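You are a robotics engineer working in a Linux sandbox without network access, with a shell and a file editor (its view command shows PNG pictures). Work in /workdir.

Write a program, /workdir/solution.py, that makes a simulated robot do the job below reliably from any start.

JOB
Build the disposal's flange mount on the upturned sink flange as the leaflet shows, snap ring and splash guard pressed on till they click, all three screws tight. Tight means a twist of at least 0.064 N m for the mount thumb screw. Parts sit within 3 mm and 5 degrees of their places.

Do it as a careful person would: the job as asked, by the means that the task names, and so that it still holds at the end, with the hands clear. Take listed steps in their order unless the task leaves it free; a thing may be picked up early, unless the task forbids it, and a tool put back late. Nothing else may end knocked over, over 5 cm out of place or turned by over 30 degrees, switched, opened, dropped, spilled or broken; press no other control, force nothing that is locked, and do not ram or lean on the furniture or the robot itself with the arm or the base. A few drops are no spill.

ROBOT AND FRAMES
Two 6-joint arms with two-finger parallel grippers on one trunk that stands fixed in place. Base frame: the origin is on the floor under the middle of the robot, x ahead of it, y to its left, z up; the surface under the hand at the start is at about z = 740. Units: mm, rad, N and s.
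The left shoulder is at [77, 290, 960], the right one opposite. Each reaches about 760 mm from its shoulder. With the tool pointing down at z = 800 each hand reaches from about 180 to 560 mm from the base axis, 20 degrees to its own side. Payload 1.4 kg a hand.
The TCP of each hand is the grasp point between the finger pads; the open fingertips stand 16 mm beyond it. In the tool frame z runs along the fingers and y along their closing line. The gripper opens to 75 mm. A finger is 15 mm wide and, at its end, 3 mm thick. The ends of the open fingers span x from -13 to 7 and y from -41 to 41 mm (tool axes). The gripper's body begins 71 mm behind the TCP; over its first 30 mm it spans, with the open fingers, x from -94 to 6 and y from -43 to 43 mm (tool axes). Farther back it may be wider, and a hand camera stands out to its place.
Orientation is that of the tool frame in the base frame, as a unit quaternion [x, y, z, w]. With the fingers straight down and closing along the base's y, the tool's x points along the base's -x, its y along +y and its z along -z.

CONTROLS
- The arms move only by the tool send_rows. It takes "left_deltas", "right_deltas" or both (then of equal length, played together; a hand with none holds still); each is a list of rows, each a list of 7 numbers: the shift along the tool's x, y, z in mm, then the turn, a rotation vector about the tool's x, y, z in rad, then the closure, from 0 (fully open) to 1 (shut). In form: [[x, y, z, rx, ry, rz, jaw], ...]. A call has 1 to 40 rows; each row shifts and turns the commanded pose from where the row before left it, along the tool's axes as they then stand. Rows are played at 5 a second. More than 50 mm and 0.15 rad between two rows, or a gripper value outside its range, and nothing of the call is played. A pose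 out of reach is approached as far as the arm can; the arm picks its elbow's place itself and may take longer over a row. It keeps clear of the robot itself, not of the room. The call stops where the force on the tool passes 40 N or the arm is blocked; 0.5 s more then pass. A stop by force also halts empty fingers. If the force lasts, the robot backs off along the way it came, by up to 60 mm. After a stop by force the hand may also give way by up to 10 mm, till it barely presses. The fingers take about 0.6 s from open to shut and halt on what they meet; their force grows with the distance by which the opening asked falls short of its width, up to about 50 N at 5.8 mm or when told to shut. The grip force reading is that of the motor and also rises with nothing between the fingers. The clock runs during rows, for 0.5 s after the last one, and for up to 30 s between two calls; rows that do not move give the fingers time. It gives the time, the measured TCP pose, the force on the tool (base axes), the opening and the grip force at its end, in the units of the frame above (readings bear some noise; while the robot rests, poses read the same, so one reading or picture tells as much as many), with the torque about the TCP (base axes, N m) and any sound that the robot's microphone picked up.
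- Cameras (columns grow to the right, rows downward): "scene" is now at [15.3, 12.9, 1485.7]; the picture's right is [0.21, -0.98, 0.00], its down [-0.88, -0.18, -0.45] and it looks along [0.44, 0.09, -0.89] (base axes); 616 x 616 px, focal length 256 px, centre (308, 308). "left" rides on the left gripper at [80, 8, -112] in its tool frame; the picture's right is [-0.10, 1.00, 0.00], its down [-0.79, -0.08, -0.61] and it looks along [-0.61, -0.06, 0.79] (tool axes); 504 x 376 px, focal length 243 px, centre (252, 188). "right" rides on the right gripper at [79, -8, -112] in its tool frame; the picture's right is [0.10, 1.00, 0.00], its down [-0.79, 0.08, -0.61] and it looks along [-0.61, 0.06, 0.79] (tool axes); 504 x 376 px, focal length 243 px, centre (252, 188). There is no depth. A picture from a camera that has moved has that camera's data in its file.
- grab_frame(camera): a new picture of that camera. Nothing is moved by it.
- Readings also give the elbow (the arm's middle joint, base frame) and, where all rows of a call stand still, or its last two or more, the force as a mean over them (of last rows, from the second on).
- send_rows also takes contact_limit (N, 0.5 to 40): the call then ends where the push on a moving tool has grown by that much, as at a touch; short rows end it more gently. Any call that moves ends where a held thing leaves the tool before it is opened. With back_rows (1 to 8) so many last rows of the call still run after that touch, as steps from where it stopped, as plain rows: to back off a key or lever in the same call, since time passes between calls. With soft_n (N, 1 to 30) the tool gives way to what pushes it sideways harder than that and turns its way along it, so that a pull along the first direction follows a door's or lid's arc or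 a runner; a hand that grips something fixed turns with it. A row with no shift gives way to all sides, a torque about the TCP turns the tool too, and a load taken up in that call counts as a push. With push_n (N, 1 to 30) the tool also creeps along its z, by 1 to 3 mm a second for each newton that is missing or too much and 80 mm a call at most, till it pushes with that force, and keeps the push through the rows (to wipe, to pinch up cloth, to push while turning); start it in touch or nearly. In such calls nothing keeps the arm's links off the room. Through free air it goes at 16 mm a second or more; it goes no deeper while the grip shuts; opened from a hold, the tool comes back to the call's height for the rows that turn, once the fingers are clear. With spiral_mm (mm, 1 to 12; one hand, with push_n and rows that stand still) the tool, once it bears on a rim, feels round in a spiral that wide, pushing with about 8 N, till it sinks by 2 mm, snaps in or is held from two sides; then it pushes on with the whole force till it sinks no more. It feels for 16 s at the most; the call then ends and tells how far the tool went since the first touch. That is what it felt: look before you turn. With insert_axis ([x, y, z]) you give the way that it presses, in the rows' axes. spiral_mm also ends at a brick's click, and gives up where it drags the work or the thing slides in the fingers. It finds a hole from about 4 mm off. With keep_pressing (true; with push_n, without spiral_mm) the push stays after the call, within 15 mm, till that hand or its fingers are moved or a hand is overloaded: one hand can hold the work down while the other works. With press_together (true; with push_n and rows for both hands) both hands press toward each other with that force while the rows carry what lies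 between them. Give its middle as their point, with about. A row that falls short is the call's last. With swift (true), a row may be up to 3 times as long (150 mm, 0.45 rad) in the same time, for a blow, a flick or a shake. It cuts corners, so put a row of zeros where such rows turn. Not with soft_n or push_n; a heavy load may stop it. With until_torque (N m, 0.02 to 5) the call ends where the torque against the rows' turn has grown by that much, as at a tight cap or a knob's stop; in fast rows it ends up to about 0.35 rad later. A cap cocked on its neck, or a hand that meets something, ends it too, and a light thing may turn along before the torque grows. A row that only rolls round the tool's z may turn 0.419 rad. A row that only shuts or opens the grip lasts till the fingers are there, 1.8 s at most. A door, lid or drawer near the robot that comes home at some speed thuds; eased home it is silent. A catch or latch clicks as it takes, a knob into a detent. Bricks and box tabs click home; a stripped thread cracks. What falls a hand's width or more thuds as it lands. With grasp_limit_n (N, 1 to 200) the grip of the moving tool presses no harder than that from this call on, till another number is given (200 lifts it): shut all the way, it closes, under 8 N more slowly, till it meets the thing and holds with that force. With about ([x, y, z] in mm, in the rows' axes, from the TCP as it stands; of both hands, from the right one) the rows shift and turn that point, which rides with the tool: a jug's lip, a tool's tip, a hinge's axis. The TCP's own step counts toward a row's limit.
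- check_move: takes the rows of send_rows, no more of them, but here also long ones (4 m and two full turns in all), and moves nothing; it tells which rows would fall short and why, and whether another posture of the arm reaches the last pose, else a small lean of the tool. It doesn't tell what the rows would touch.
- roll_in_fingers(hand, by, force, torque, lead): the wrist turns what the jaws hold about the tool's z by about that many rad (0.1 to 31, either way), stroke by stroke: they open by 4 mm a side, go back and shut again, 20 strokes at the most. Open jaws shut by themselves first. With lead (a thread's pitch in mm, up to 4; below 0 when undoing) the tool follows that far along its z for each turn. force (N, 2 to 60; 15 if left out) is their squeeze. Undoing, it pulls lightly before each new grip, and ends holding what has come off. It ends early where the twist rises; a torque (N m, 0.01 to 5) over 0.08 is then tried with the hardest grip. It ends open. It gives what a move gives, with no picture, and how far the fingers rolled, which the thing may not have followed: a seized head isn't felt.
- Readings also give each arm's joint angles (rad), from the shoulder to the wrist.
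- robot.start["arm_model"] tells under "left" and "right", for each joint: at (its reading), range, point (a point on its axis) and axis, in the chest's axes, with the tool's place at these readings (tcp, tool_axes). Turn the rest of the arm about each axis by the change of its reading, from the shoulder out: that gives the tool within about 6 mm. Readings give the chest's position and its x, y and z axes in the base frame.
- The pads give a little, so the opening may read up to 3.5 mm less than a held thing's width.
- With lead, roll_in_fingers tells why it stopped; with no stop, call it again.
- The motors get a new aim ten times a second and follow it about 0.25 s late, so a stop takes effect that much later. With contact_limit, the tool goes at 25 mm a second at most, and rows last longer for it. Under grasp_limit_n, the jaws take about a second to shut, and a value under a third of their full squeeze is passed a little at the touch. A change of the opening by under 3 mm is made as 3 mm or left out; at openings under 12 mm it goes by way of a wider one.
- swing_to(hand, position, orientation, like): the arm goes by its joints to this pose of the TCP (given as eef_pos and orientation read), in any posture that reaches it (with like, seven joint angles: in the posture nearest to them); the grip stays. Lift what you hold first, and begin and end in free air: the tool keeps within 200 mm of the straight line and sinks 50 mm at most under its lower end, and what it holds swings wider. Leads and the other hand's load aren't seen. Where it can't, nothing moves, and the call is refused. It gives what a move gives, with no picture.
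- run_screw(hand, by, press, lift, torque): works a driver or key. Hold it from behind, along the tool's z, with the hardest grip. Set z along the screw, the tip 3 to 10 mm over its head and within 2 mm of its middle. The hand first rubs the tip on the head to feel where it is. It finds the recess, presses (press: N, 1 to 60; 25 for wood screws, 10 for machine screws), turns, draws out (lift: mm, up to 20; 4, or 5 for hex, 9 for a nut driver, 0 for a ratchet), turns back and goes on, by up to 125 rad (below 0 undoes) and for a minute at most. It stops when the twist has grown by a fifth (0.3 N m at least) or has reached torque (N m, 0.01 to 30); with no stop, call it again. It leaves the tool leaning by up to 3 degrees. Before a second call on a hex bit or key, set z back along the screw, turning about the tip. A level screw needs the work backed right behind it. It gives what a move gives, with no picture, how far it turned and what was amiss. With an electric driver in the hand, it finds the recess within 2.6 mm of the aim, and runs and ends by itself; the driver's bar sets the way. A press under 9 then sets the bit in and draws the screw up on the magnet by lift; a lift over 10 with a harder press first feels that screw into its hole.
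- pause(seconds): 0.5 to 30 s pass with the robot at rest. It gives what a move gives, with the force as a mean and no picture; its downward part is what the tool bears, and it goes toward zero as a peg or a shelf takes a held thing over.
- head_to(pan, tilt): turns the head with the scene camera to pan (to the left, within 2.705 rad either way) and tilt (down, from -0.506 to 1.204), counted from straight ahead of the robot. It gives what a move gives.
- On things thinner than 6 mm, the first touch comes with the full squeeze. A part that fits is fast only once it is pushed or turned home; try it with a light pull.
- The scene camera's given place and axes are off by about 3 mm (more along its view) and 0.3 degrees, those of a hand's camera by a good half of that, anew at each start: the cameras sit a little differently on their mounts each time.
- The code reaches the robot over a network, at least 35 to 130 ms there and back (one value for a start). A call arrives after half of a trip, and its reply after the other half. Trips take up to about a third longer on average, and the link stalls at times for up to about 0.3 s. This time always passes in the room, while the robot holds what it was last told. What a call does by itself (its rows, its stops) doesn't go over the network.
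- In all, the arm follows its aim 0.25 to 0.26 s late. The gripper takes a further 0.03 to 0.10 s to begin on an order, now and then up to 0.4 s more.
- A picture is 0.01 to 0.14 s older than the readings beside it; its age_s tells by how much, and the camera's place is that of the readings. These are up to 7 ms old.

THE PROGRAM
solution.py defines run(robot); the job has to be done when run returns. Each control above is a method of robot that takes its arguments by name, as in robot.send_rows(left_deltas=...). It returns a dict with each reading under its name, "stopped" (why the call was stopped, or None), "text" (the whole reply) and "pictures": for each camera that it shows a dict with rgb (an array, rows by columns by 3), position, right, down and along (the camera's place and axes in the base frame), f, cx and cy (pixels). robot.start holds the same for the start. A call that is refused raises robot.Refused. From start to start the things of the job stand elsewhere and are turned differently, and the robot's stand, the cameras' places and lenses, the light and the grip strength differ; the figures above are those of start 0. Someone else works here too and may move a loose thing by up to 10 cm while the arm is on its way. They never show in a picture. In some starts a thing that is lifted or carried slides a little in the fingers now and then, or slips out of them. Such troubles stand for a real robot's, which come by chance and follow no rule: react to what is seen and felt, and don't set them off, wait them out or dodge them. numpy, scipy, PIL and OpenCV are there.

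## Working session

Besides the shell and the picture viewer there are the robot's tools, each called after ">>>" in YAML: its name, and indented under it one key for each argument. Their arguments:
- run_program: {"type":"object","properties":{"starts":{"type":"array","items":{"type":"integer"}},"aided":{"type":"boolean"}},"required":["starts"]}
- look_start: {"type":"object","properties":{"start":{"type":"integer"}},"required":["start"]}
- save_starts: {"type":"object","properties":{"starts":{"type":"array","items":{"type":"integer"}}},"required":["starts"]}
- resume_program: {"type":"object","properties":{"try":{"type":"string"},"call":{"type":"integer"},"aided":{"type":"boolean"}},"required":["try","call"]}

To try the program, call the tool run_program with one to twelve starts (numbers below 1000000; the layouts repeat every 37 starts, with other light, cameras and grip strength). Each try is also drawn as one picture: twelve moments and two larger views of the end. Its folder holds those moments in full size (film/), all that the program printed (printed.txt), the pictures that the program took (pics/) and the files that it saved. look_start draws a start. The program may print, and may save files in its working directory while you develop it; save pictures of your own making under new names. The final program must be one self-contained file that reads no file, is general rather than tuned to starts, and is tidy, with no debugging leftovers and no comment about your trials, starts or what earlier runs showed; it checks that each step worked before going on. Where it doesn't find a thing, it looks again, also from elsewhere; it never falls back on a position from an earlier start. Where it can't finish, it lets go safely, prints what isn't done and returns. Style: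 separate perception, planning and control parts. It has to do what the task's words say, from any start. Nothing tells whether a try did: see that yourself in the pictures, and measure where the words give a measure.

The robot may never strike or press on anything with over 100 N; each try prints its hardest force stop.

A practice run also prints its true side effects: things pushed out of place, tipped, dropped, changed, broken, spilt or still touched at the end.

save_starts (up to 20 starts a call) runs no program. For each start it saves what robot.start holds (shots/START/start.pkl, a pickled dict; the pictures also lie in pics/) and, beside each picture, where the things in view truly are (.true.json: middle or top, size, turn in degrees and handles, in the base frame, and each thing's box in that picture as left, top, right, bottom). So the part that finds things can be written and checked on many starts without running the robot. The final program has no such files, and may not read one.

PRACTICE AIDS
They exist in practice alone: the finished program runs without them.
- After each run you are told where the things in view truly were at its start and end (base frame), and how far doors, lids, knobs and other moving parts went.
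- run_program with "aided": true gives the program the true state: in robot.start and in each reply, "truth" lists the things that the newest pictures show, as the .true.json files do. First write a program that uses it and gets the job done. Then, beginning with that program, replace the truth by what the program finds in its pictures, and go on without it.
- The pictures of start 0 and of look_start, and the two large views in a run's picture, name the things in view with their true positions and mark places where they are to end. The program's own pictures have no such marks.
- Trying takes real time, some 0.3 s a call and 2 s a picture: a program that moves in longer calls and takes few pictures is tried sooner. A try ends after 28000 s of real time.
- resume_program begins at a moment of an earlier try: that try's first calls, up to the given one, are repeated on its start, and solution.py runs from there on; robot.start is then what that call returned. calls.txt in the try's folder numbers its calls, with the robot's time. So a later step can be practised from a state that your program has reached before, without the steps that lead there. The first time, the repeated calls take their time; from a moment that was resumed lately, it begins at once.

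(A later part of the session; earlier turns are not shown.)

```bash
cd /workdir; cat src/e_bench.py src/g_arm.py src/h_plan.py
```

```text
class Bench:
    """What is known of the things on the table.

    Loose parts are kept as sightings, each a score and a pose; mounted parts as their poses on the board,
    and the screws as their heights in the lugs of the mounting ring.
    """

    def __init__(self, parts):
        self.board, self.trays = None, np.zeros((0, 2))
        self.sightings, self.mounted, self.screws = {part: [] for part in parts}, {}, {}

    def foot(self, lug=None):
        """The frame on the table under the neck, or under a lug."""
        if lug is None:
            return self.board
        return self.board @ laid(self.mounted[MOUNTING], 0) @ turn(z=lug) @ shift(LUG_RING, 0, 0)

    def place_of(self, part, lug=None):
        return self.board @ self.mounted[part] if lug is None else self.foot(lug) @ shift(0, 0, self.screws[lug])

    def stack(self, without=None):
        """The board and what is on it, but for one part or one lug's screw, as shapes with their poses."""
        return ([(BOARD, self.board)]
                + [(part.shape, self.place_of(part)) for part in self.mounted if part is not without]
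                + [(SCREW, self.place_of(THUMB_SCREW, lug)) for lug in self.screws if lug != without])

    def around(self, frame):
        """The things that a hand has to keep clear of when it takes the part at this pose."""
        return self.stack() + [(part.resting_shape, place) for part, sightings in self.sightings.items()
                               for score, place in sightings if score > 0.6 and norm(place[:2, 3] - frame[:2, 3]) > 30]

    def see_board(self, view, others=(), near=None):
        """Fits the board and notes its pose; None if it is not in view."""
        if near is None:
            near, others = self.board, list(others) + self.stack()[1:]
        fit = find_board(view, near, others)
        LOG('      board', fit and 'sup %.2f merit %.2f %s' % (fit.support, fit.merit, fmt(fit.frame)), TRUE('flange'))  # dev
        if fit:
            SHOW(view, 'board', [(BOARD, fit.frame)])  # dev
            self.board = fit.frame
        return fit

    def track_board(self, view, others=()):
        """The same from close by, where little of it shows, after a short move of the hand."""
        fit = fit_shape(view, BOARD, self.board, [2, 2, 1, 0.006, 0.006, 0.008], (3, 2, 1.2, 1),
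                        list(others) + self.stack()[1:])
        LOG('      track', 'sup %.2f share %.2f key %.2f %s' % (fit.support, fit.share, fit.keyed, fmt(fit.frame)), TRUE('flange'))  # dev
        if fit.support < 0.6 or fit.share < 0.15:
            return self.see_board(view, others)
        SHOW(view, 'track', [(BOARD, fit.frame)])  # dev
        self.board = fit.frame
        return fit

    def see_mounted(self, view, part, lug=None, play=3.0):
        """Fits a mounted part near its noted place, in a view in which the board has been seen."""
        leeway = [1.0, 1.0, play, 0.03, 0.03, part.leeway(0, True)[5]]
        fit = fit_shape(view, part.shape, self.place_of(part, lug), leeway,
                        others=self.stack(part if lug is None else lug))
        LOG('      mounted', part.name, 'sup %.2f share %.2f' % (fit.support, fit.share), fmt(inverse(self.board) @ fit.frame), TRUE(part.name, True))  # dev
        SHOW(view, 'mounted', [(part.shape, fit.frame)])  # dev
        return fit

    def see_lugs(self, view, others=()):
        """Notes how the mounting ring, with its screws, is turned now; tells whether that is clear."""
        noted, fits = self.mounted[MOUNTING], []
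        for change in sorted(range(-56, 57, 7), key=abs):
            self.mounted[MOUNTING] = level(0, 0, MOUNTING.seat, yaw_of(noted) + change * DEG)
            fits.append(fit_shape(view, MOUNTING_RING, self.place_of(MOUNTING), [1, 1, 0.15, 0.002, 0.002, 0.05],
                                  others=list(others) + self.stack(MOUNTING)))
            if fits[-1].keyed > 0.6:
                break
        best = max(fits, key=lambda fit: fit.keyed)
        clear = best.keyed > 0.45
        self.mounted[MOUNTING] = laid(inverse(self.board) @ best.frame, MOUNTING.seat) if clear else noted
        LOG('      lugs', 'sup %.2f key %.2f first %.2f n %d' % (best.support, best.keyed, fits[0].keyed, len(fits)), fmt(inverse(self.board) @ best.frame), TRUE('mounting ring', True))  # dev
        SHOW(view, 'lugs', [(MOUNTING_RING, best.frame)])  # dev
        return clear

    def note(self, part, frame, score):
        """Adds a sighting, which replaces those at the same place and inherits their scores."""
        score += self.forget(part, frame)
        self.sightings[part].append((score, frame))

    def forget(self, part, frame):
        same = [norm(place[:2, 3] - frame[:2, 3]) < 25 for _, place in self.sightings[part]]
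        score = sum(score for (score, _), here in zip(self.sightings[part], same) if here)
        self.sightings[part] = [sighting for sighting, here in zip(self.sightings[part], same) if not here]
        return score

    def find(self, view, part, near, reach, count=5):
        """The good fits of a loose part within reach of a point, the best first, one for each place."""
        found = []
        for fit in search(view, part.resting_shape, shift(*near[:2], TABLE + part.lying), reach, part.leeway(10),
                          self.stack(), count):
            place = fit.frame[:3, 3]
            if (fit.support > 0.55 and fit.merit > 0.45 and norm(place[:2] - self.board[:2, 3]) > 90
                    and all(norm(place - other.frame[:3, 3]) > 25 for other in found)):
                found.append(fit)
                LOG('      found', part.name, 'sup %.2f merit %.2f' % (fit.support, fit.merit), fmt(fit.frame), TRUE(part.name))  # dev
        SHOW(view, 'find', [(part.resting_shape, fit.frame) for fit in found])  # dev
        return found

    def scan(self, view, near, parts):
        """Notes the trays and the loose parts that a wide view shows."""
        self.trays = np.vstack([self.trays, tray_points(view)])
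        for part in parts:
            for fit in self.find(view, part, near, 330, 14 if part.shape is SCREW else 6):
                self.note(part, fit.frame, fit.merit)

    def refit(self, view, part, frame):
        """A loose part's pose, from a view close to where it was last seen; None if it is not there."""
        shape, others = part.resting_shape, self.stack()
        fits = [fit_shape(view, shape, frame, part.leeway(4, True), others=others)]
        if fits[0].support < 0.7:
            fits += search(view, shape, frame, 20, part.leeway(6, True), others, 4, keys=True)
        fit = max(fits, key=lambda fit: fit.merit)
        LOG('      refit', part.name, 'sup %.2f first %.2f share %.2f' % (fit.support, fits[0].support, fit.share), fmt(fit.frame), TRUE(part.name))  # dev
        SHOW(view, 'refit', [(shape, fit.frame)])  # dev
        return fit.frame if fit.support > 0.5 and fit.has_colour(others) else None


# ======================================================================
# Planning: the arm's model
# ======================================================================

def twist(axis, point, angle):
    matrix = rotation(axis * angle)
    return pose(matrix, point - matrix @ point)


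class Kinematics:
    """One arm as its motors read it: a turret, three joints in a plane, and a wrist."""

    def __init__(self, model, chest):
        self.moving = [i for i, axis in enumerate(model["axis"]) if norm(axis) > 0.5]
        self.rest, self.limits, points, axes = (np.array(model[k], float)[self.moving]
                                                for k in ("at", "range", "point", "axis"))
        self.points, self.axes = points + chest, axes / np.linalg.norm(axes, axis=1, keepdims=True)
        self.tool = pose(Rotation.from_matrix(np.array(model["tool_axes"]).T).as_matrix(),
                         np.array(model["tcp"]) + chest)
        self.base = self.points[0]
        along = np.linalg.lstsq(np.c_[self.axes[4], -self.axes[5]], self.points[5] - self.points[4], rcond=None)[0]
        wrist = self.points[4] + along[0] * self.axes[4]
        self.wrist = apply(inverse(self.tool), wrist)
        self.ahead = np.cross(self.axes[1], UP)
        chain = np.diff([*self.points[:4], wrist], axis=0)
        self.links = chain @ self.ahead + 1j * chain[:, 2]

    def forward(self, joints):
        """The tool's pose, and a point on each joint's axis with that axis."""
        frame, points, axes = np.eye(4), [], []
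        for point, axis, angle in zip(self.points, self.axes, joints - self.rest):
            points.append(apply(frame, point))
            axes.append(frame[:3, :3] @ axis)
            frame = frame @ twist(axis, point, angle)
        return frame @ self.tool, np.array(points), np.array(axes)

    def solve(self, target):
        """The joint angles for a pose with the elbow up, or None beyond the arm's length."""
        wrist = apply(target, self.wrist) - self.base
        heading = math.atan2(wrist[1], wrist[0])
        ahead = np.array([math.cos(heading), math.sin(heading), 0])
        pointing, resting = target[:3, 2], self.tool[:3, 2]
        pitch = -np.angle(complex(pointing @ ahead, pointing[2]) / complex(resting @ self.ahead, resting[2]))
        span = complex(wrist @ ahead, wrist[2]) - self.links[0] - self.links[3] * np.exp(-1j * pitch)
        upper, fore, length = abs(self.links[1]), abs(self.links[2]), abs(span)
        if not 30 < length < upper + fore - 0.01:
            return None
        raised = np.angle(span) + math.acos((upper ** 2 + length ** 2 - fore ** 2) / (2 * upper * length))
        shoulder = -wrap(raised - np.angle(self.links[1]))
        elbow = -wrap(np.angle((span - upper * np.exp(1j * raised)) / self.links[2])) - shoulder
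        turret = wrap(heading - math.atan2(self.ahead[1], self.ahead[0])) * self.axes[0, 2]
        left = rotation(self.axes[1] * -pitch) @ rotation(self.axes[0] * -turret) @ target[:3, :3]
        swing = math.atan2(np.cross(resting, left[:, 2]) @ self.axes[4], resting @ left[:, 2])
        roll = rotation_vector(rotation(self.axes[4] * -swing) @ left @ self.tool[:3, :3].T) @ self.axes[5]
        joints = self.rest + [turret, shoulder, elbow, pitch - shoulder - elbow, swing, roll]
        joints[5] = wrap(joints[5])
        return joints

    def margin(self, joints):
        """How far the joints are from their limits and the elbow from being straight."""
        if joints is None:
            return -1.0
        return min((joints - self.limits[:, 0]).min(), (self.limits[:, 1] - joints).min(), joints[2] - 0.3)


class Calibration:
    """Learns where the tool truly is from pictures of the board, which lies level on the table.

    Unknown are the joints' zeros, the wrist's sag, the shoulder's pose, the camera's mount and the board's place.
    """

    SPREAD = np.array([0.005, 0.02, 0.02, 0.05, 0.05, 0.025, 0.007, 0.007,
                       3, 3, 5, 0.008, 0.012, 0.002, 0.6, 0.6, 0.8, 0.002, 0.002, 0.002])
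    EXPECTED = np.array([0, 0.018, -0.01, 0, 0, 0, 0.011, 0.019, 0, 0, 0, 0, -0.012, 0, 0, 0, 0, 0, 0, 0])
    SLACK = np.array([0.0033, 0.0005, 0, 0.0002, 0.0008, 0.0008])
    NOISE = np.diag(np.array([0.8, 0.8, 1.2, 0.003, 0.003, 0.003]) ** 2)

    def __init__(self, kinematics, mount):
        self.kinematics, self.mount = kinematics, mount
        self.forget()

    def forget(self):
        self.values, self.sightings, self.board, self.misfit = self.EXPECTED.copy(), [], None, 0.0

    def _model(self, joints, way):
        tool, points, axes = self.kinematics.forward(joints)
        weight = np.cross(apply(tool, (-35, 0, -100)) - points[3:5], (0, 0, -0.01))
        load = (weight * axes[3:5]).sum(1)
        angles = self.values[:6] - self.SLACK * way
        angles[3:5] += self.values[6:8] * load
        error = shift(*self.values[8:11]) @ twist(self.values[11:14], points[0], 1.0)
        for axis, point, angle in zip(axes, points, angles):
            error = error @ twist(axis, point, angle)
        return error @ tool, points, axes, load

    def tool(self, joints, way=0.0):
        """The tool's true pose; way tells, from -1 to 1, in which direction each motor last pulled."""
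        return self._model(joints, way)[0]

    def camera(self, tool):
        return tool @ nudged(self.mount, self.values[14:20])

    def joints_for(self, target, way=0.0, passes=3):
        """The joint angles that truly bring the tool to a pose, or None."""
        joints = self.kinematics.solve(target)
        for _ in range(passes):
            if joints is None:
                return None
            joints = self.kinematics.solve(
                self.kinematics.forward(joints)[0] @ inverse(self.tool(joints, way)) @ target)
        return joints

    def learn(self, joints, way, fit):
        """Takes in a fit of the board, seen at these joint angles."""
        covariance = 3 * np.linalg.inv(fit.information + 1e-4 * np.eye(6)) + self.NOISE
        if self.board is None:
            self.board = level(*fit.frame[:2, 3], TABLE, yaw_of(fit.frame))
        self.sightings.append((joints, way, inverse(fit.view.camera) @ fit.frame, np.linalg.inv(covariance)))
        for robust in (False, False, True, True):
            self._improve(robust)

    def agree_with(self, other):
        """Shifts this arm's idea of the table to the other arm's, unless the board was moved in between."""
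        gap = other.board[:3, 3] - self.board[:3, 3]
        if norm(gap) < 45:
            self.values[8:11] += gap
            self.board = shift(*gap) @ self.board

    def _improve(self, robust):
        count = len(self.values)
        normal = np.diag(np.r_[1 / self.SPREAD ** 2, 1e-6, 1e-6, 1e-6])
        pull = np.r_[(self.EXPECTED - self.values) / self.SPREAD ** 2, 0, 0, 0]
        self.misfit = norm((self.EXPECTED - self.values) / self.SPREAD) ** 2
        for joints, way, seen, weight in self.sightings:
            tool, points, axes, load = self._model(joints, way)
            camera = self.camera(tool)
            frame = camera @ seen
            miss, place, slope = offset(frame, self.board), frame[:3, 3], np.zeros((6, count + 3))
            slope[:, :6] = np.c_[np.cross(axes, place - points), axes].T
            slope[:, 6:8] = slope[:, 3:5] * load
            for first, basis, pivot in ((8, np.eye(3), points[0]), (14, tool[:3, :3].T, camera[:3, 3])):
                slope[:3, first:first + 3] = basis.T
                slope[:, first + 3:first + 6] = np.c_[np.cross(basis, place - pivot), basis].T
            slope[[0, 1, 5], [count, count + 1, count + 2]] = -1
            self.misfit += miss @ weight @ miss
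            if robust:
                weight = weight / (1 + miss @ weight @ miss / 20)
            normal += slope.T @ weight @ slope
            pull -= slope.T @ weight @ miss
        step = np.linalg.solve(normal, pull)
        self.values = self.values + step[:count]
        self.board = nudged(self.board, np.r_[step[count:count + 2], 0, 0, 0, step[-1]])


# ======================================================================
# Planning: grasps, viewpoints and paths
# ======================================================================

TIP = np.array([4.6, 0, 16.0])
PASSING = 900.0
ROUND = range(0, 360, 15)


def attitude(yaw, lean):
    """The tool pointing down, its camera side turned by yaw from the robot and its wrist leaning to that side."""
    return turn(z=yaw) @ DOWN @ turn(y=-lean)


def tips_at(point, yaw, lean, x=TIP[0]):
    return shift(*point) @ attitude(yaw, lean) @ shift(-x, 0, -TIP[2])


def viewpoint(point, yaw, lean, distance):
    """A tool pose from which the hand's camera sees a point just short of the fingertips."""
    facing = attitude(yaw, lean)
    place = point - apply(facing, [80 - distance * math.sin(20 * DEG), 0, distance * math.cos(20 * DEG) - 112])
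    return pose(facing, (*place[:2], max(place[2], TABLE + 135)))


def hand_points(opening):
    """Points on the outline of the fingers, the gripper's body and the camera, in the tool frame."""
    points = [(104, y, -108) for y in (-15, 15)]
    points += [(x, y, -71) for x in (7, -27, -60, -94) for y in (-67, -33, 0, 33, 67)]
    for z, thickness in ((16, 2), (12, 2.5), (8, 3.2), (0, 4.7), (-10, 6.6), (-20, 10), (-32, 15), (-45, 20)):
        back = min(2.6, 0.95 * z - 14)
        points += [(x, sign * (opening / 2 + y), z) for sign in (-1, 1)
                   for x, y in ((6.6, 0), (6.6, thickness), (back / 2 + 3.3, thickness / 2), (back, 1))]
    return np.array(points, float)


@dataclass
class Pinch:
    """A way to hold a ring's wall, or at radius 0 a screw's head, with the fingertips at a height on the part."""

    radius: float
    azimuths: Sequence[int]
    tips: float
    opening: float
    widths: tuple

    def grasps(self, lean):
        """The tool's poses on the part."""
        return [turn(z=azimuth * DEG) @ tips_at((self.radius, 0, self.tips), flip * math.pi / 2, lean,
                                                1 + 8 * max(0.0, lean))
                for azimuth in self.azimuths for flip in (-1, 1)]

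    def holds(self, opening):
        return self.widths[0] <= opening <= self.widths[1]


@dataclass(eq=False)
class Part:
    """A loose part. Heights are those of its underside over the table.

    It lies about so high and tilted by so much. On the board it starts on at its entry, is let go at its
    lowest, and comes to rest at its seat. The spare pinch only serves to turn it where it lies.
    """

    name: str
    shape: Shape
    weight: float
    lying: float
    sway: float
    entry: float
    lowest: float
    seat: float
    pinch: Pinch
    spare: Optional[Pinch] = None

    @property
    def resting_shape(self):
        return SCREW_IN_SLEEVE if self.shape is SCREW else self.shape

    def leeway(self, spread, keys=False):
        turning = keys and self.shape in (GASKET, MOUNTING_RING)
        return [spread, spread, 6, self.sway, self.sway, 0.06 if turning else 0.001]

    def yaws(self):
        """The yaws that it may have on the board, each with a cost if it is not as the leaflet shows."""
        step = 360 // self.shape.folds if self.shape.folds else ROUND.step
        return [(yaw * DEG, 0 if yaw % step == 0 else 10 + abs(wrap(yaw, step)) / 100) for yaw in ROUND]


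BETWEEN_LUGS = [lug + gap for lug in (90, 210, 330) for gap in (30, 45, 60, 75, 90)]
FIBER_GASKET = Part("fiber gasket", GASKET, 0.3, 11, 0.08, 74, 35, 34, Pinch(74.3, [0], 5, 22, (0.7, 6)),
                    Pinch(51, ROUND[3:-2], -0.5, 34, (13, 21)))
BACKUP = Part("backup ring", BACKUP_RING, 1.6, 4, 0.03, 74, 39, 37, Pinch(66.6, ROUND, 4.5, 22, (0.7, 6)))
MOUNTING = Part("mounting ring", MOUNTING_RING, 2.1, 4, 0.03, 74, 69, 40, Pinch(46.6, BETWEEN_LUGS, 7, 26, (4, 11)))
SNAP = Part("snap ring", SNAP_RING, 0.2, 10, 0.12, 74, 69, 58, Pinch(46.6, [0], 7, 22, (0.7, 6)),
            Pinch(44.8, ROUND[3:-2], -0.5, 22, (1.5, 7)))
THUMB_SCREW = Part("thumb screw", SCREW, 0.3, 7, 0.02, 56, 47, 47.5, Pinch(0, ROUND[:12], 39.5, 34, (15, 23)))
SPLASH_GUARD = Part("splash guard", GUARD, 0.5, 4, 0.03, 74, 68, 68, Pinch(35.6, ROUND, 13.5, 22, (1.5, 8)))
PARTS = FIBER_GASKET, BACKUP, MOUNTING, SNAP, THUMB_SCREW, SPLASH_GUARD


class Arm:
    """Tells how well one arm can take a pose.

    Cupboards may hang beside the work, so the wrist keeps within a span that is about as wide as the trays lie.
    """

    def __init__(self, kinematics, calibration):
        self.kinematics, self.calibration, self.body = kinematics, calibration, Shape()
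        self.span, self.clearance = 345.0, 9.0
        self.body.solid(-1, 9000, 0, 878, (158 - 9000, 0))
        self.body.solid(-1, 60, 0, 1060, kinematics.base[:2])

    def work_over(self, trays):
        if len(trays):
            self.span = max(self.span, np.percentile(trays[:, 1] * np.sign(self.kinematics.base[1]), 99) + 20)

    def heading(self, point):
        return math.atan2(*(point[:2] - self.kinematics.base[:2])[::-1])

    def distance(self, point):
        return norm(point[:2] - self.kinematics.base[:2])

    def strain(self, tool, opening=0.0, obstacles=(), room=3.0):
        """0 for an easy pose, up to about 2 near the arm's limits, and infinite for one that it cannot take."""
        joints = self.calibration.joints_for(tool, passes=1)
        margin, points = self.kinematics.margin(joints), hand_points(opening)
        outside = abs(apply(tool, self.kinematics.wrist)[1]) - self.span
        if margin < 0.06 or outside > 40:
            return math.inf
        body = self.body.gap(apply(self.kinematics.forward(joints)[0], points)) - self.clearance
        gap = min((shape.gap(apply(inverse(frame) @ tool, points)) for shape, frame in obstacles), default=99)
        if body < 0 or gap < room:
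            return math.inf
        return sum(max(0.0, cost) for cost in (1.2 - 3 * margin, 2 - body / 8, 0.6 - 0.1 * (gap - room), outside / 15))

    def within_reach(self, tool):
        """The pose, or else the nearest one toward the middle of the arm's range; None if there is none."""
        heading = self.heading(tool[:3, 3])
        easy = self.kinematics.base[:2] + 330 * np.array([math.cos(heading), math.sin(heading)])
        way = np.array([max(easy[0], 350), np.clip(easy[1], -220, 220)]) - tool[:2, 3]
        poses = (shift(*share * way, 0) @ tool for share in np.linspace(0, 1, 2 + int(norm(way) / 15)))
        return next((frame for frame in poses if self.strain(frame, 30) < 1.1), None)


class Transfer:
    """Plans how one arm takes a part from where it lies to one of its goals, which are given with their costs."""

    LEANS = (0, 0), (10, 0.1), (20, 0.5), (-10, 0.8), (27, 1.2), (35, 2.5)

    def __init__(self, arm, part, around_start, around_goal):
        self.arm, self.part, self.around_start, self.around_goal = arm, part, around_start, around_goal
        self.known = {}

    def _strain(self, tool, lift, opening, obstacles):
        key = (lift, opening, *np.round(tool[:3].ravel() * 100).astype(int))
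            self.known[key] = self.arm.strain(tool, opening, obstacles)
            if self.known[key] < math.inf:
                self.known[key] += self.arm.strain(shift(0, 0, lift) @ tool, opening)

    def _taking(self, tool, pinch):
        return self._strain(tool, 60, pinch.opening, self.around_start)

    def _easiest(self, pinch, start, goals, giving):
        best = math.inf, None
        for lean, lean_cost in self.LEANS:
            for grasp in pinch.grasps(lean * DEG) if lean_cost < best[0] else ():
                taking = lean_cost + self._taking(start @ grasp, pinch)
                for goal, goal_cost in goals:
                    if taking + goal_cost < best[0]:
                        cost = taking + goal_cost + giving(goal @ grasp)
                        best = min(best, (cost, grasp), key=lambda option: option[0])
        return best

    def direct(self, start, goals):
        """The least cost, and its grasp."""
        pinch = self.part.pinch
        return self._easiest(pinch, start, goals, lambda tool: self._strain(
            shift(0, 0, 3) @ tool, 40, 14 + pinch.widths[1], self.around_goal))

    def plan(self, start, goals, may_turn):
        """The cost, the pinch and the grasp; and the pose in which to lay the part down first, if that is easier."""
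        cost, grasp = self.direct(start, goals)
        best = cost, self.part.pinch, grasp, None
        for pinch, extra in ((self.part.pinch, 1.5), (self.part.spare, 4)) if may_turn and self.part.spare else ():
            for angle in ROUND[1:]:
                turned = start @ turn(z=angle * DEG)
                onward = extra + abs(wrap(angle, 360)) / 1000 + self.direct(turned, goals[:1])[0]
                if onward < best[0]:
                    cost, grasp = self._easiest(pinch, start, [(turned, onward)],
                                                lambda tool: self._taking(tool, pinch))
                    best = min(best, (cost, pinch, grasp, turned), key=lambda option: option[0])
        return best


def plan_drag(arms, board, trays):
    """The pull toward the robot after which both arms work best on the board.

    The board keeps off the trays, and comes hardly nearer than they lie, so that it stays on the table.
    """
    def covered(frame):
        local = apply(inverse(frame), np.c_[trays, np.full(len(trays), TABLE)])
        return (np.abs(local[:, :2]).max(1) < 108).sum()

    def cost(pull):
        near, far = sorted(arm.distance(board[:3, 3] + pull) for arm in arms)
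        return max(0, near - 440) + 0.7 * max(0, far - 510) + 0.1 * norm(pull) + 12 * pull.any()

    front = apply(board, [(x, y, 0) for x in (-100, 100) for y in (-100, 100)])[:, 0].min()
    room = min(board[0, 3] - 380, front - np.percentile(trays[:, 0], 1) + 30) if len(trays) else 0
    pulls = [np.zeros(3)]
    for angle in np.arange(-30, 31, 10) * DEG:
        for length in range(20, 111, 5):
            pull = -length * np.array([math.cos(angle), math.sin(angle), 0])
            if -pull[0] > room or covered(shift(*pull) @ board) > covered(board) + 3:
                break
            pulls.append(pull)
    return min(pulls, key=cost)


def plan_hold(arm, board, pull, tips, obstacles):
    """The pinch of the neck's wall, relative to the board, by which the arm can best pull the board; or None."""
    ahead = (math.atan2(pull[1], pull[0]) - yaw_of(board)) / DEG

    def cost(option):
        tool = board @ option[0]
        return option[1] * DEG + arm.strain(tool, 22, obstacles) + arm.strain(shift(0, 0, 40) @ tool) \
            + arm.strain(shift(*pull) @ tool, 22)

    best = min(((grasp, abs(side) + lean) for side in range(-60, 61, 15) for lean in (0, 10, 20)
                for grasp in Pinch(40.5, [ahead + side], tips, 22, (2, 8)).grasps(lean * DEG)), key=cost)
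    return best[0] if cost(best) < math.inf else None


def plan_presses(arm, board, ear):
    """Poses, the best first, in which the open fingertips straddle the neck as near its middle as they can."""
    def straddle(azimuth, distance, z):
        return board @ turn(z=azimuth) @ tips_at((distance, 0, z), 0, 0, 6.6)

    def cost(azimuth):
        tool = straddle(azimuth, 19, 59)
        if min(abs(wrap(azimuth + side * 61 * DEG - ear)) for side in (-1, 1)) < 24 * DEG:
            return math.inf
        return arm.strain(tool, 75) + arm.strain(shift(0, 0, 50) @ tool, 75) + arm.distance(tool[:3, 3]) / 100

    options, chosen = sorted((cost(azimuth), azimuth) for azimuth in np.array(ROUND) * DEG), []
    for value, azimuth in options:
        if value < math.inf and all(abs(wrap(azimuth - other)) > 40 * DEG for other in chosen):
            chosen.append(azimuth)
    return [inverse(board) @ straddle(azimuth, 19, 0) for azimuth in chosen]


def over_head(head, yaw, lean):
    """The tool's pose that has a screw's head between the fingertips."""
    return tips_at(head, yaw, lean, 8 * lean)


def plan_stroke(arm, head, obstacles):
    """The tool's lean, and its yaws over the longest clockwise turn that it can give a screw's head."""
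    best = 0, []
    for lean in (0, 8 * DEG, 14 * DEG):
        run = []
        for yaw in arm.heading(head) + np.arange(104, -105, -8) * DEG:
            tool = over_head(head, yaw, lean)
            fits = arm.strain(tool, 34, obstacles) + arm.strain(shift(0, 0, 30) @ tool) < math.inf
            run = run + [yaw] if fits else []
            best = max(best, (lean, run), key=lambda option: len(option[1]))
        if len(best[1]) >= 20:
            break
    return best


def plan_nudge(arms, board, opening):
    """The arm, lug and tool pose on the board at which the closing jaws take a screw's head to its place."""
    def cost(option):
        arm, _, grasp = option
        tool = board @ grasp
        return arm.strain(tool, opening) + arm.strain(shift(0, 0, 30) @ tool) + arm.distance(tool[:3, 3]) / 300

    options = [(arm, lug, turn(z=lug) @ over_head((LUG_RING, 0, SEATED_SCREW + THUMB_SCREW.pinch.tips), yaw, 0))
               for arm in arms for lug in LUG_ANGLES for yaw in (0, math.pi)]
    best = min(options, key=cost)
    return best if cost(best) < math.inf else None
```

```bash
cd /workdir; cat src/k_hand.py src/m_job.py
```

```text
# ======================================================================
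# Control: one hand
# ======================================================================

class Trouble(Exception):
    """A step did not work."""


class OutOfReach(Trouble):
    """The arm cannot take a pose."""


class Hand:
    """Moves one tool to true poses, allowing for the arm's errors, friction and give."""

    LAG = np.array([4.5, 11, 9, 6, 8, 7]) / 1000
    STIFFNESS = np.array([80, 80, 80, 10, 10, 10]) * 1000

    def __init__(self, robot, side):
        self.robot, self.side, self.sign = robot, side, 1 if side == "left" else -1
        self.kinematics = Kinematics(robot.start["arm_model"][side], np.array(robot.start["chest position"]))
        self._read(robot.start)
        self.aim, self.closure, self.report = self.reading, 1 - min(self.opening, 75) / 75, ""
        self.way, self.sag, self.load = np.zeros(6), np.zeros(6), None
        picture = robot.start["pictures"][side]
        axes = Rotation.from_matrix(np.c_[picture["right"], picture["down"], picture["along"]]).as_matrix()
        self.calibration = Calibration(self.kinematics, inverse(self.reading) @ pose(axes, picture["position"]))
        self.arm = Arm(self.kinematics, self.calibration)

    def _read(self, reply):
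        self.reading = pose(Rotation.from_quat(reply[self.side + "_orientation"]).as_matrix(),
                            reply[self.side + "_eef_pos"])
        self.opening = reply[self.side + "_gripper_width"]
        self.force = np.array(reply[self.side + "_contact_force"])
        self.posture = [float(angle) for angle in reply[self.side + "_joint angles"]]
        self.joints = self.kinematics.solve(self.reading)
        if self.joints is None:
            self.joints = np.array(self.posture)[self.kinematics.moving]

    @property
    def tool(self):
        return self.calibration.tool(self.joints, self.way)

    def look(self):
        picture = self.robot.grab_frame(camera=self.side)["pictures"][self.side]
        view = View(picture, self.calibration.camera(self.tool), self.side, self.opening)
        KEEP(self, view)  # dev
        return view

    def joints_for(self, target, way=None):
        joints = self.calibration.joints_for(target, self.way if way is None else way)
        if self.kinematics.margin(joints) < 0:
            raise OutOfReach(f"the {self.side} hand cannot reach {target[:3, 3].round()}")
        return joints

    def send(self, aims, rest=0, **options):
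        """Plays rows through these aims, which are poses as the motors read them; tells whether all were played."""
        rows, last, pace = [], self.aim, 2.5 if options.get("swift") else 1
        for aim in aims:
            start, change = last, offset(aim, last)
            parts = math.ceil(max(1e-6, norm(change[:3]) / 45, norm(change[3:]) / 0.148) / pace)
            for part in range(1, parts + 1):
                point = nudged(start, change * part / parts)
                step, last = inverse(last) @ point, point
                rows.append([*map(float, step[:3, 3]), *map(float, rotation_vector(step)), float(self.closure)])
        rows += [[0, 0, 0, 0, 0, 0, float(self.closure)]] * rest
        self.report = ""
        for first in range(0, len(rows), 40):
            reply = self.robot.send_rows(**{self.side + "_deltas": rows[first:first + 40]}, **options)
            self._read(reply)
            self.report += reply["text"]
            if reply["stopped"] or "out of reach" in reply["text"]:
                self._aim_here()
                return False
        self.aim = last
        return True

    def _aim_here(self):
        """Makes the arm's aim known again after a stop."""
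        self.aim, self.sag = self.reading, np.zeros(6)
        try:
            self._read(self.robot.swing_to(hand=self.side, position=self.aim[:3, 3].tolist(), like=self.posture,
                                           orientation=Rotation.from_matrix(self.aim[:3, :3]).as_quat().tolist()))
        except self.robot.Refused:
            pass

    def _give(self, joints, force, point):
        """How far the soft joints give when the tool exerts a force at a point."""
        tool, points, axes = self.kinematics.forward(joints)
        return np.cross(axes, apply(tool, point) - points) @ force / self.STIFFNESS

    def _aim_for(self, joints):
        lift = self._give(joints, self.load.part.weight * UP, self.load.held[:3, 3]) if self.load else 0
        return self.kinematics.forward(joints + self.LAG * self.way + self.sag + lift)[0]

    def _insist(self, played):
        if played:
            return
        if "out of reach" in self.report:
            self.arm.clearance += 4
            raise OutOfReach(f"the {self.side} hand fell short")
        raise Trouble(f"the {self.side} hand was stopped")

    def follow(self, path, rest=1, **options):
        """Moves through joint angles, each motor leading by what its friction takes."""
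        aims, farthest = [], self.joints
        for joints in path:
            change = joints - farthest
            moving = (change * self.way > 0) | (np.abs(change) > 0.002)
            self.way, farthest = np.where(moving, np.sign(change), self.way), np.where(moving, joints, farthest)
            aims.append(self._aim_for(joints))
        return self.send(aims, rest, **options)

    def move(self, *targets, stride=25.0):
        """Goes straight from pose to pose."""
        path = []
        for start, target in zip((self.tool, *targets), targets):
            change = offset(target, start)
            count = max(1, math.ceil(norm(change[:3]) / stride), math.ceil(norm(change[3:]) * 250 / stride))
            path += [self.joints_for(nudged(start, change * k / count)) for k in range(1, count + 1)]
        self._insist(self.follow(path))

    def rise(self, height, stride=25.0):
        """Goes up by a height, and toward the robot as far as the arm's length makes it."""
        above = shift(0, 0, height) @ self.tool
        if self.kinematics.margin(self.calibration.joints_for(above, self.way)) < 0.02:
            above = self.arm.within_reach(above)
        if above is None:
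            raise OutOfReach(f"the {self.side} hand cannot rise")
        self.move(above, stride=stride)

    def lift_to(self, height):
        if self.tool[2, 3] < height - 5:
            self.rise(height - self.tool[2, 3])

    def swing(self, target, stride=25.0):
        """Goes to a pose by the joints, never sinking under the lower end."""
        start, goal, first = self.joints, self.joints_for(target), self.tool
        count = max(1, math.ceil(norm(target[:3, 3] - first[:3, 3]) / stride),
                    math.ceil(np.abs(goal - start).max() * 250 / stride))
        path = []
        for k in range(1, count):
            joints = start + (goal - start) * k / count
            frame = self.calibration.tool(joints)
            frame[2, 3] = max(frame[2, 3], min(first[2, 3], target[2, 3]))
            lifted = self.calibration.joints_for(frame)
            path.append(lifted if self.kinematics.margin(lifted) > 0 else joints)
        self._insist(self.follow(path + [goal]))

    def travel(self, target, height=PASSING):
        """Goes up to a clear height, across, and down to a pose."""
        self.lift_to(height)
        above = shift(0, 0, max(0.0, height - target[2, 3])) @ target
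        if self.kinematics.margin(self.calibration.joints_for(above, self.way)) < 0.02:
            above = self.arm.within_reach(above)
        if above is None:
            raise OutOfReach(f"the {self.side} hand cannot reach {target[:3, 3].round()}")
        self.swing(above)
        if not np.allclose(above, target):
            self.move(target)

    def settle(self, target, tolerance=0.5, run_up=15.0, tries=5, point=(0, 0, 0)):
        """Comes down on a pose again and again, till the given point of the tool stops on its mark."""
        change = self.joints_for(target) - self.joints_for(shift(0, 0, run_up) @ target)
        way = np.where(np.abs(change) > 0.004, np.sign(change), [1, 1, -1, -1, 1, 1])
        goal = self.joints_for(target, way)
        start = goal - way * np.maximum(np.abs(change), [0.012, 0.025, 0.025, 0.02, 0.02, 0.02])
        for attempt in range(tries):
            lifted = shift(0, 0, max(0.0, target[2, 3] + run_up / 2 - self.tool[2, 3])) @ self.tool
            self._insist(self.follow([self.joints_for(lifted), start - 0.004 * way]))
            self.way = way
            self._insist(self.send([self._aim_for(start + (goal - start) * k / 3) for k in range(4)], 1))
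            self.sag = np.clip(self.sag + (goal - self.joints) / min(3.0, attempt + 1.3), -0.016, 0.016)
            miss = apply(self.tool, point) - apply(target, point)
            LOG('      settle', attempt, 'miss', miss, 'f', self.force, 'sag', self.sag * 1000)  # dev
            if norm(miss[:2]) < tolerance and abs(miss[2]) < 2 * tolerance:
                return

    def bear(self, targets, forces, rest=1):
        """Leans on poses with forces, by aiming as far beyond them as the soft joints give."""
        path = [self.joints_for(target) for target in targets]
        return self.send([self.kinematics.forward(joints + self._give(joints, force, TIP))[0]
                          for joints, force in zip(path, forces)], rest)

    def grip(self, opening, force=200):
        self.closure, self.sag = 1 - opening / 75, np.zeros(6)
        self.send([], 1, grasp_limit_n=force)

    def park(self):
        home = pose(DOWN, (290, self.sign * 330, 960))
        if norm(self.tool[:3, 3] - home[:3, 3]) > 40:
            self.travel(home)


# ======================================================================
# Control: looking round and moving parts
# ======================================================================

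class Load:
    """A part in a hand: where it was taken from, and its pose in the tool frame when gripped and now."""

    def __init__(self, hand, part, pinch, origin):
        self.hand, self.part, self.pinch, self.origin = hand, part, pinch, origin
        self.gripped = self.held = inverse(hand.tool) @ origin

    @property
    def frame(self):
        return self.hand.tool @ self.held

    @property
    def carrying_height(self):
        return TABLE + 112 + self.hand.tool[2, 3] - self.frame[2, 3]

    def tool_for(self, frame):
        return frame @ inverse(self.held)

    def is_lower(self, by):
        """Takes in that it is lower than it looked, and so farther along the camera's line of sight."""
        ray = self.frame[:3, 3] - self.hand.calibration.camera(self.hand.tool)[:3, 3]
        self.gripped = self.held = inverse(self.hand.tool) @ shift(*ray * by / -ray[2]) @ self.frame


class Worker:
    """The two hands, of which one works at a time, and what they have seen."""

    SIDES = (0, 20), (70, 20), (-70, 20), (35, 30), (-35, 30), (100, 10), (-100, 10), (0, 0)

    def __init__(self, robot):
        self.hands = Hand(robot, "left"), Hand(robot, "right")
        self.bench = Bench(PARTS)

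    @property
    def load(self):
        return self.hands[0].load or self.hands[1].load

    def load_shapes(self):
        return [(self.load.part.shape, self.load.frame)] if self.load else []

    def nearest_hands(self, frame):
        return sorted(self.hands, key=lambda hand: hand.arm.distance(frame[:3, 3]))

    def make_room_for(self, hand):
        for other in self.hands:
            if other is not hand:
                other.park()

    def look_at(self, hand, point, yaw, lean, distance):
        """A view of a point with an empty hand, or None if the arm cannot take the pose."""
        target = hand.arm.within_reach(viewpoint(point, yaw, lean, distance))
        if target is None:
            return None
        self.make_room_for(hand)
        if hand.closure < 1:
            hand.lift_to(TABLE + 135)
            hand.grip(0)
        try:
            hand.travel(target, TABLE + 135)
        except OutOfReach:
            return None
        return hand.look()

    def find_flange(self, hand):
        """Looks for the board where it was last seen, and then all over the table in front of the robot."""
        places = [shift(x, y, TABLE) for y in (0, 150, -150) for x in (420, 540, 320)]
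        if self.bench.board is not None:
            places = [self.bench.board] + [pose(self.bench.board, place[:3, 3]) for place in places]
        for place in places:
            point = place[:3, 3]
            view = self.look_at(hand, point, hand.arm.heading(point) / 2, 10 * DEG, 390)
            if view and self.bench.see_board(view, near=None if place is self.bench.board else place):
                return
        raise Trouble("the sink flange was not found")

    def check_board(self, hand, close=False):
        """A view from where the hand is, in which the board has been found where it was."""
        before, view = self.bench.board, self.see_load() if hand.load else hand.look()
        seen = (self.bench.track_board if close else self.bench.see_board)(view, self.load_shapes())
        if not seen or norm(self.bench.board[:2, 3] - before[:2, 3]) > 20:
            raise Trouble("the sink flange is no longer where it was")
        return view

    def fit_fingers(self, hand):
        """Learns where the hand's camera sits from its picture of the open fingers."""
        for x in (0, 0, 100, 200):
            view = hand.look()
            view.blocked[:] = False
            fit = fit_shape(view, finger_shape(hand.opening), hand.tool, [2, 2, 2, 0.002, 0.002, 0.002],
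                            (6, 4, 2.5, 1.5, 1, 1))
            LOG('   fingers %.2f' % fit.support, offset(inverse(hand.tool) @ fit.frame, np.eye(4)))  # dev
            if fit.support > 0.6:
                hand.calibration.mount = inverse(fit.frame) @ view.camera
                return
            hand.travel(pose(DOWN, (300 + x, hand.sign * 330, 920)))

    def calibrate(self, hand):
        """Learns the arm's errors from views of the board; gives the signs of where its label is."""
        hand.calibration.forget()
        self.find_flange(hand)
        signs = np.zeros(4)
        for yaw, lean in ((0, 30), (55, 0), (-45, 5), (-90, 30), (-115, 5), (-20, 15), (-70, 15)):
            view = self.look_at(hand, apply(self.bench.board, (0, 0, 20)), hand.sign * yaw * DEG, lean * DEG, 300)
            fit = view and self.bench.see_board(view)
            if fit:
                hand.calibration.learn(hand.joints, hand.way, fit)
                self.bench.board = hand.calibration.board
                signs += label_signs(fit)
                LOG('   cal', yaw, lean, 'misfit %.1f' % hand.calibration.misfit, fmt(self.bench.board), label_signs(fit))  # dev
            if hand.calibration.misfit > 80:
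                raise Trouble("the sink flange did not keep still")
            if len(hand.calibration.sightings) == 5:
                return signs
        raise Trouble("the sink flange was seen from too few sides")

    def survey(self, hand, parts, yaw=0.0, y=270):
        """Scans one hand's side of the table for loose parts."""
        for x, lean in ((310, 5), (450, 10), (590, 20)):
            point = np.array([x, hand.sign * y, TABLE])
            view = self.look_at(hand, point, yaw, lean * DEG, 380)
            if view:
                self.bench.scan(view, point, parts)

    def inspect(self, hand, part, frame):
        """Looks at a loose part from side after side till its pose is clear; None if it is not there."""
        profile, point, misses, confirmed = np.zeros(360), frame[:3, 3], 0, False
        for yaw, lean in self.SIDES:
            view = self.look_at(hand, point, hand.arm.heading(point) + yaw * DEG, lean * DEG, 250)
            if not view:
                continue
            fits = self.bench.find(view, part, point, 25) or self.bench.find(view, part, point, 140, 8)
            if not fits:
                misses += 1
                if misses >= 2 + 2 * confirmed:
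                    break
                continue
            centred, point, confirmed = norm(fits[0].frame[:2, 3] - point[:2]) < 25, fits[0].frame[:3, 3], True
            if not centred:
                profile[:] = 0
            found = read_turn(fits[0], profile, self.bench.stack()) if part.shape.folds else fits[0].frame
            if found is not None and centred:
                return found
        return None

    def locate(self, part, count=1):
        """The pose of a loose part; of several alike, the one nearest the robot."""
        for yaw, y in ((0, 270), (0.7, 130), (-0.7, 400), (None, None)):
            while self.bench.sightings[part]:
                likeliest = sorted(self.bench.sightings[part], key=lambda sighting: -sighting[0])[:count]
                frame = min((place for _, place in likeliest), key=lambda place: place[0, 3])
                found = self.inspect(self.nearest_hands(frame)[0], part, frame)
                self.bench.forget(part, frame)
                if found is not None:
                    self.bench.note(part, found, 2.0)
                    return found
            for hand in self.hands if y else ():
                self.survey(hand, [part], yaw * hand.sign, y)
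        raise Trouble(f"the {part.name} was not found")

    def pick(self, hand, part, frame, pinch, grasp):
        """Pinches a loose part and lifts it."""
        def seen():
            place = self.bench.refit(hand.look(), part, frame)
            if place is None:
                raise Trouble(f"the {part.name} is no longer where it was")
            return place

        self.make_room_for(hand)
        hand.grip(pinch.opening)
        hand.travel(shift(0, 0, 60) @ frame @ grasp, TABLE + 135)
        frame = seen()
        hand.move(shift(0, 0, 25) @ frame @ grasp)
        frame = seen()
        for _ in range(3):
            hand.settle(frame @ grasp, 1.0, run_up=22, tries=3)
            frame = seen()
            miss = apply(inverse(frame @ grasp) @ hand.tool, TIP) - TIP
            LOG('   before grip miss', miss)  # dev
            if np.all(np.abs(miss) < [1.6, 2.0, 1.6]):
                break
        load = Load(hand, part, pinch, frame)
        hand.grip(0)
        LOG('   gripped', hand.opening)  # dev
        if not pinch.holds(hand.opening):
            raise Trouble(f"the {part.name} is not between the fingers")
        hand.load = load
        hand.rise(25, stride=5)
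        hand.rise(25)
        self.see_load()
        self.bench.forget(part, frame)

    def see_load(self):
        """Looks how the load sits in the fingers now; gives the view."""
        load = self.load
        if not load.pinch.holds(load.hand.opening):
            raise Trouble(f"the {load.part.name} slipped out of the fingers")
        view = load.hand.look()
        fit = fit_held(view, load.part.shape, load.hand.tool, load.held, load.gripped, self.bench.stack())
        held = inverse(load.hand.tool) @ fit.frame
        LOG('      held', load.part.name, 'open', load.hand.opening, 'sup %.2f' % fit.support, 'slid', offset(held, load.gripped) * [1, 1, 1, 57, 57, 57], TRUE(load.part.name, True))  # dev
        SHOW(view, 'held', [(load.part.shape, fit.frame)])  # dev
        if fit.support > 0.45:
            load.held = held
        return view

    def see_load_over(self, lug, yaw):
        """The load's pose relative to its goal, from one view of both."""
        view = self.check_board(self.load.hand, close=True)
        if lug is not None:
            self.bench.see_lugs(view, self.load_shapes())
        place = inverse(self.bench.foot(lug) @ turn(z=yaw)) @ self.load.frame
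        LOG('   over', fmt(place), 'f', self.load.hand.force)  # dev
        return place

    def lower(self, lug, yaw):
        """Centres the load over the neck or a lug, starts it on, and lets go of it as low as the fingers can go."""
        load, hand, part = self.load, self.load.hand, self.load.part

        def at(height):
            return load.tool_for(self.bench.foot(lug) @ level(0, 0, height, yaw))

        for _ in range(5):
            for _ in range(4):
                hand.settle(at(part.entry + 4.5), 0.6, tries=4, point=load.held[:3, 3])
                place = self.see_load_over(lug, yaw)
                if norm(place[:2, 3]) < 0.9 and tilt_of(place) < 2 * DEG:
                    break
            hand.move(at(max(part.lowest, part.entry - 9)), stride=3)
            place = self.see_load_over(lug, yaw)
            sunk = part.entry - place[2, 3]
            if sunk > (part.entry - max(part.lowest, part.entry - 9)) / 2 and tilt_of(place) < 3 * DEG \
                    and norm(place[:2, 3]) < 3:
                break
            if lug is not None and hand.force[2] > 3:
                load.is_lower(0.3 - sunk)
            hand.rise(12, stride=4)
        else:
            raise Trouble(f"the {part.name} would not go on")
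        if part.lowest < part.entry - 9:
            hand.move(at(part.lowest), stride=4)
            self.see_load_over(lug, yaw)  # dev
        self.release()

    def release(self):
        hand = self.load.hand
        hand.load = None
        hand.grip(hand.opening + 13)
        hand.rise(20, stride=6)
        hand.rise(40)

    def put_down(self, frame):
        """Lays the load down in a pose."""
        load, hand = self.load, self.load.hand
        hand.travel(load.tool_for(shift(0, 0, 30) @ frame), load.carrying_height - 40)
        self.see_load()
        hand.settle(load.tool_for(shift(0, 0, 20) @ frame), 1.0, tries=3)
        hand.move(load.tool_for(frame), stride=4)
        self.bench.note(load.part, frame, 2.0)
        self.release()

    def put_back(self):
        """Lays the load down where it was taken from."""
        load = self.load
        load.hand.travel(load.tool_for(shift(0, 0, 50) @ load.origin), load.carrying_height)
        self.put_down(load.origin)

    def recover(self):
        """After trouble: frees any hand that holds no part, and lifts both clear."""
        for hand in self.hands:
            if hand.load and not hand.load.pinch.holds(hand.opening):
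                hand.load = None
            if hand.tool[2, 3] < TABLE + 130:
                if hand.closure == 1 and hand.opening > 0.6 and not hand.load:
                    hand.grip(hand.opening + 13)
                hand.rise(25, stride=6)
                hand.lift_to(TABLE + 140)
```

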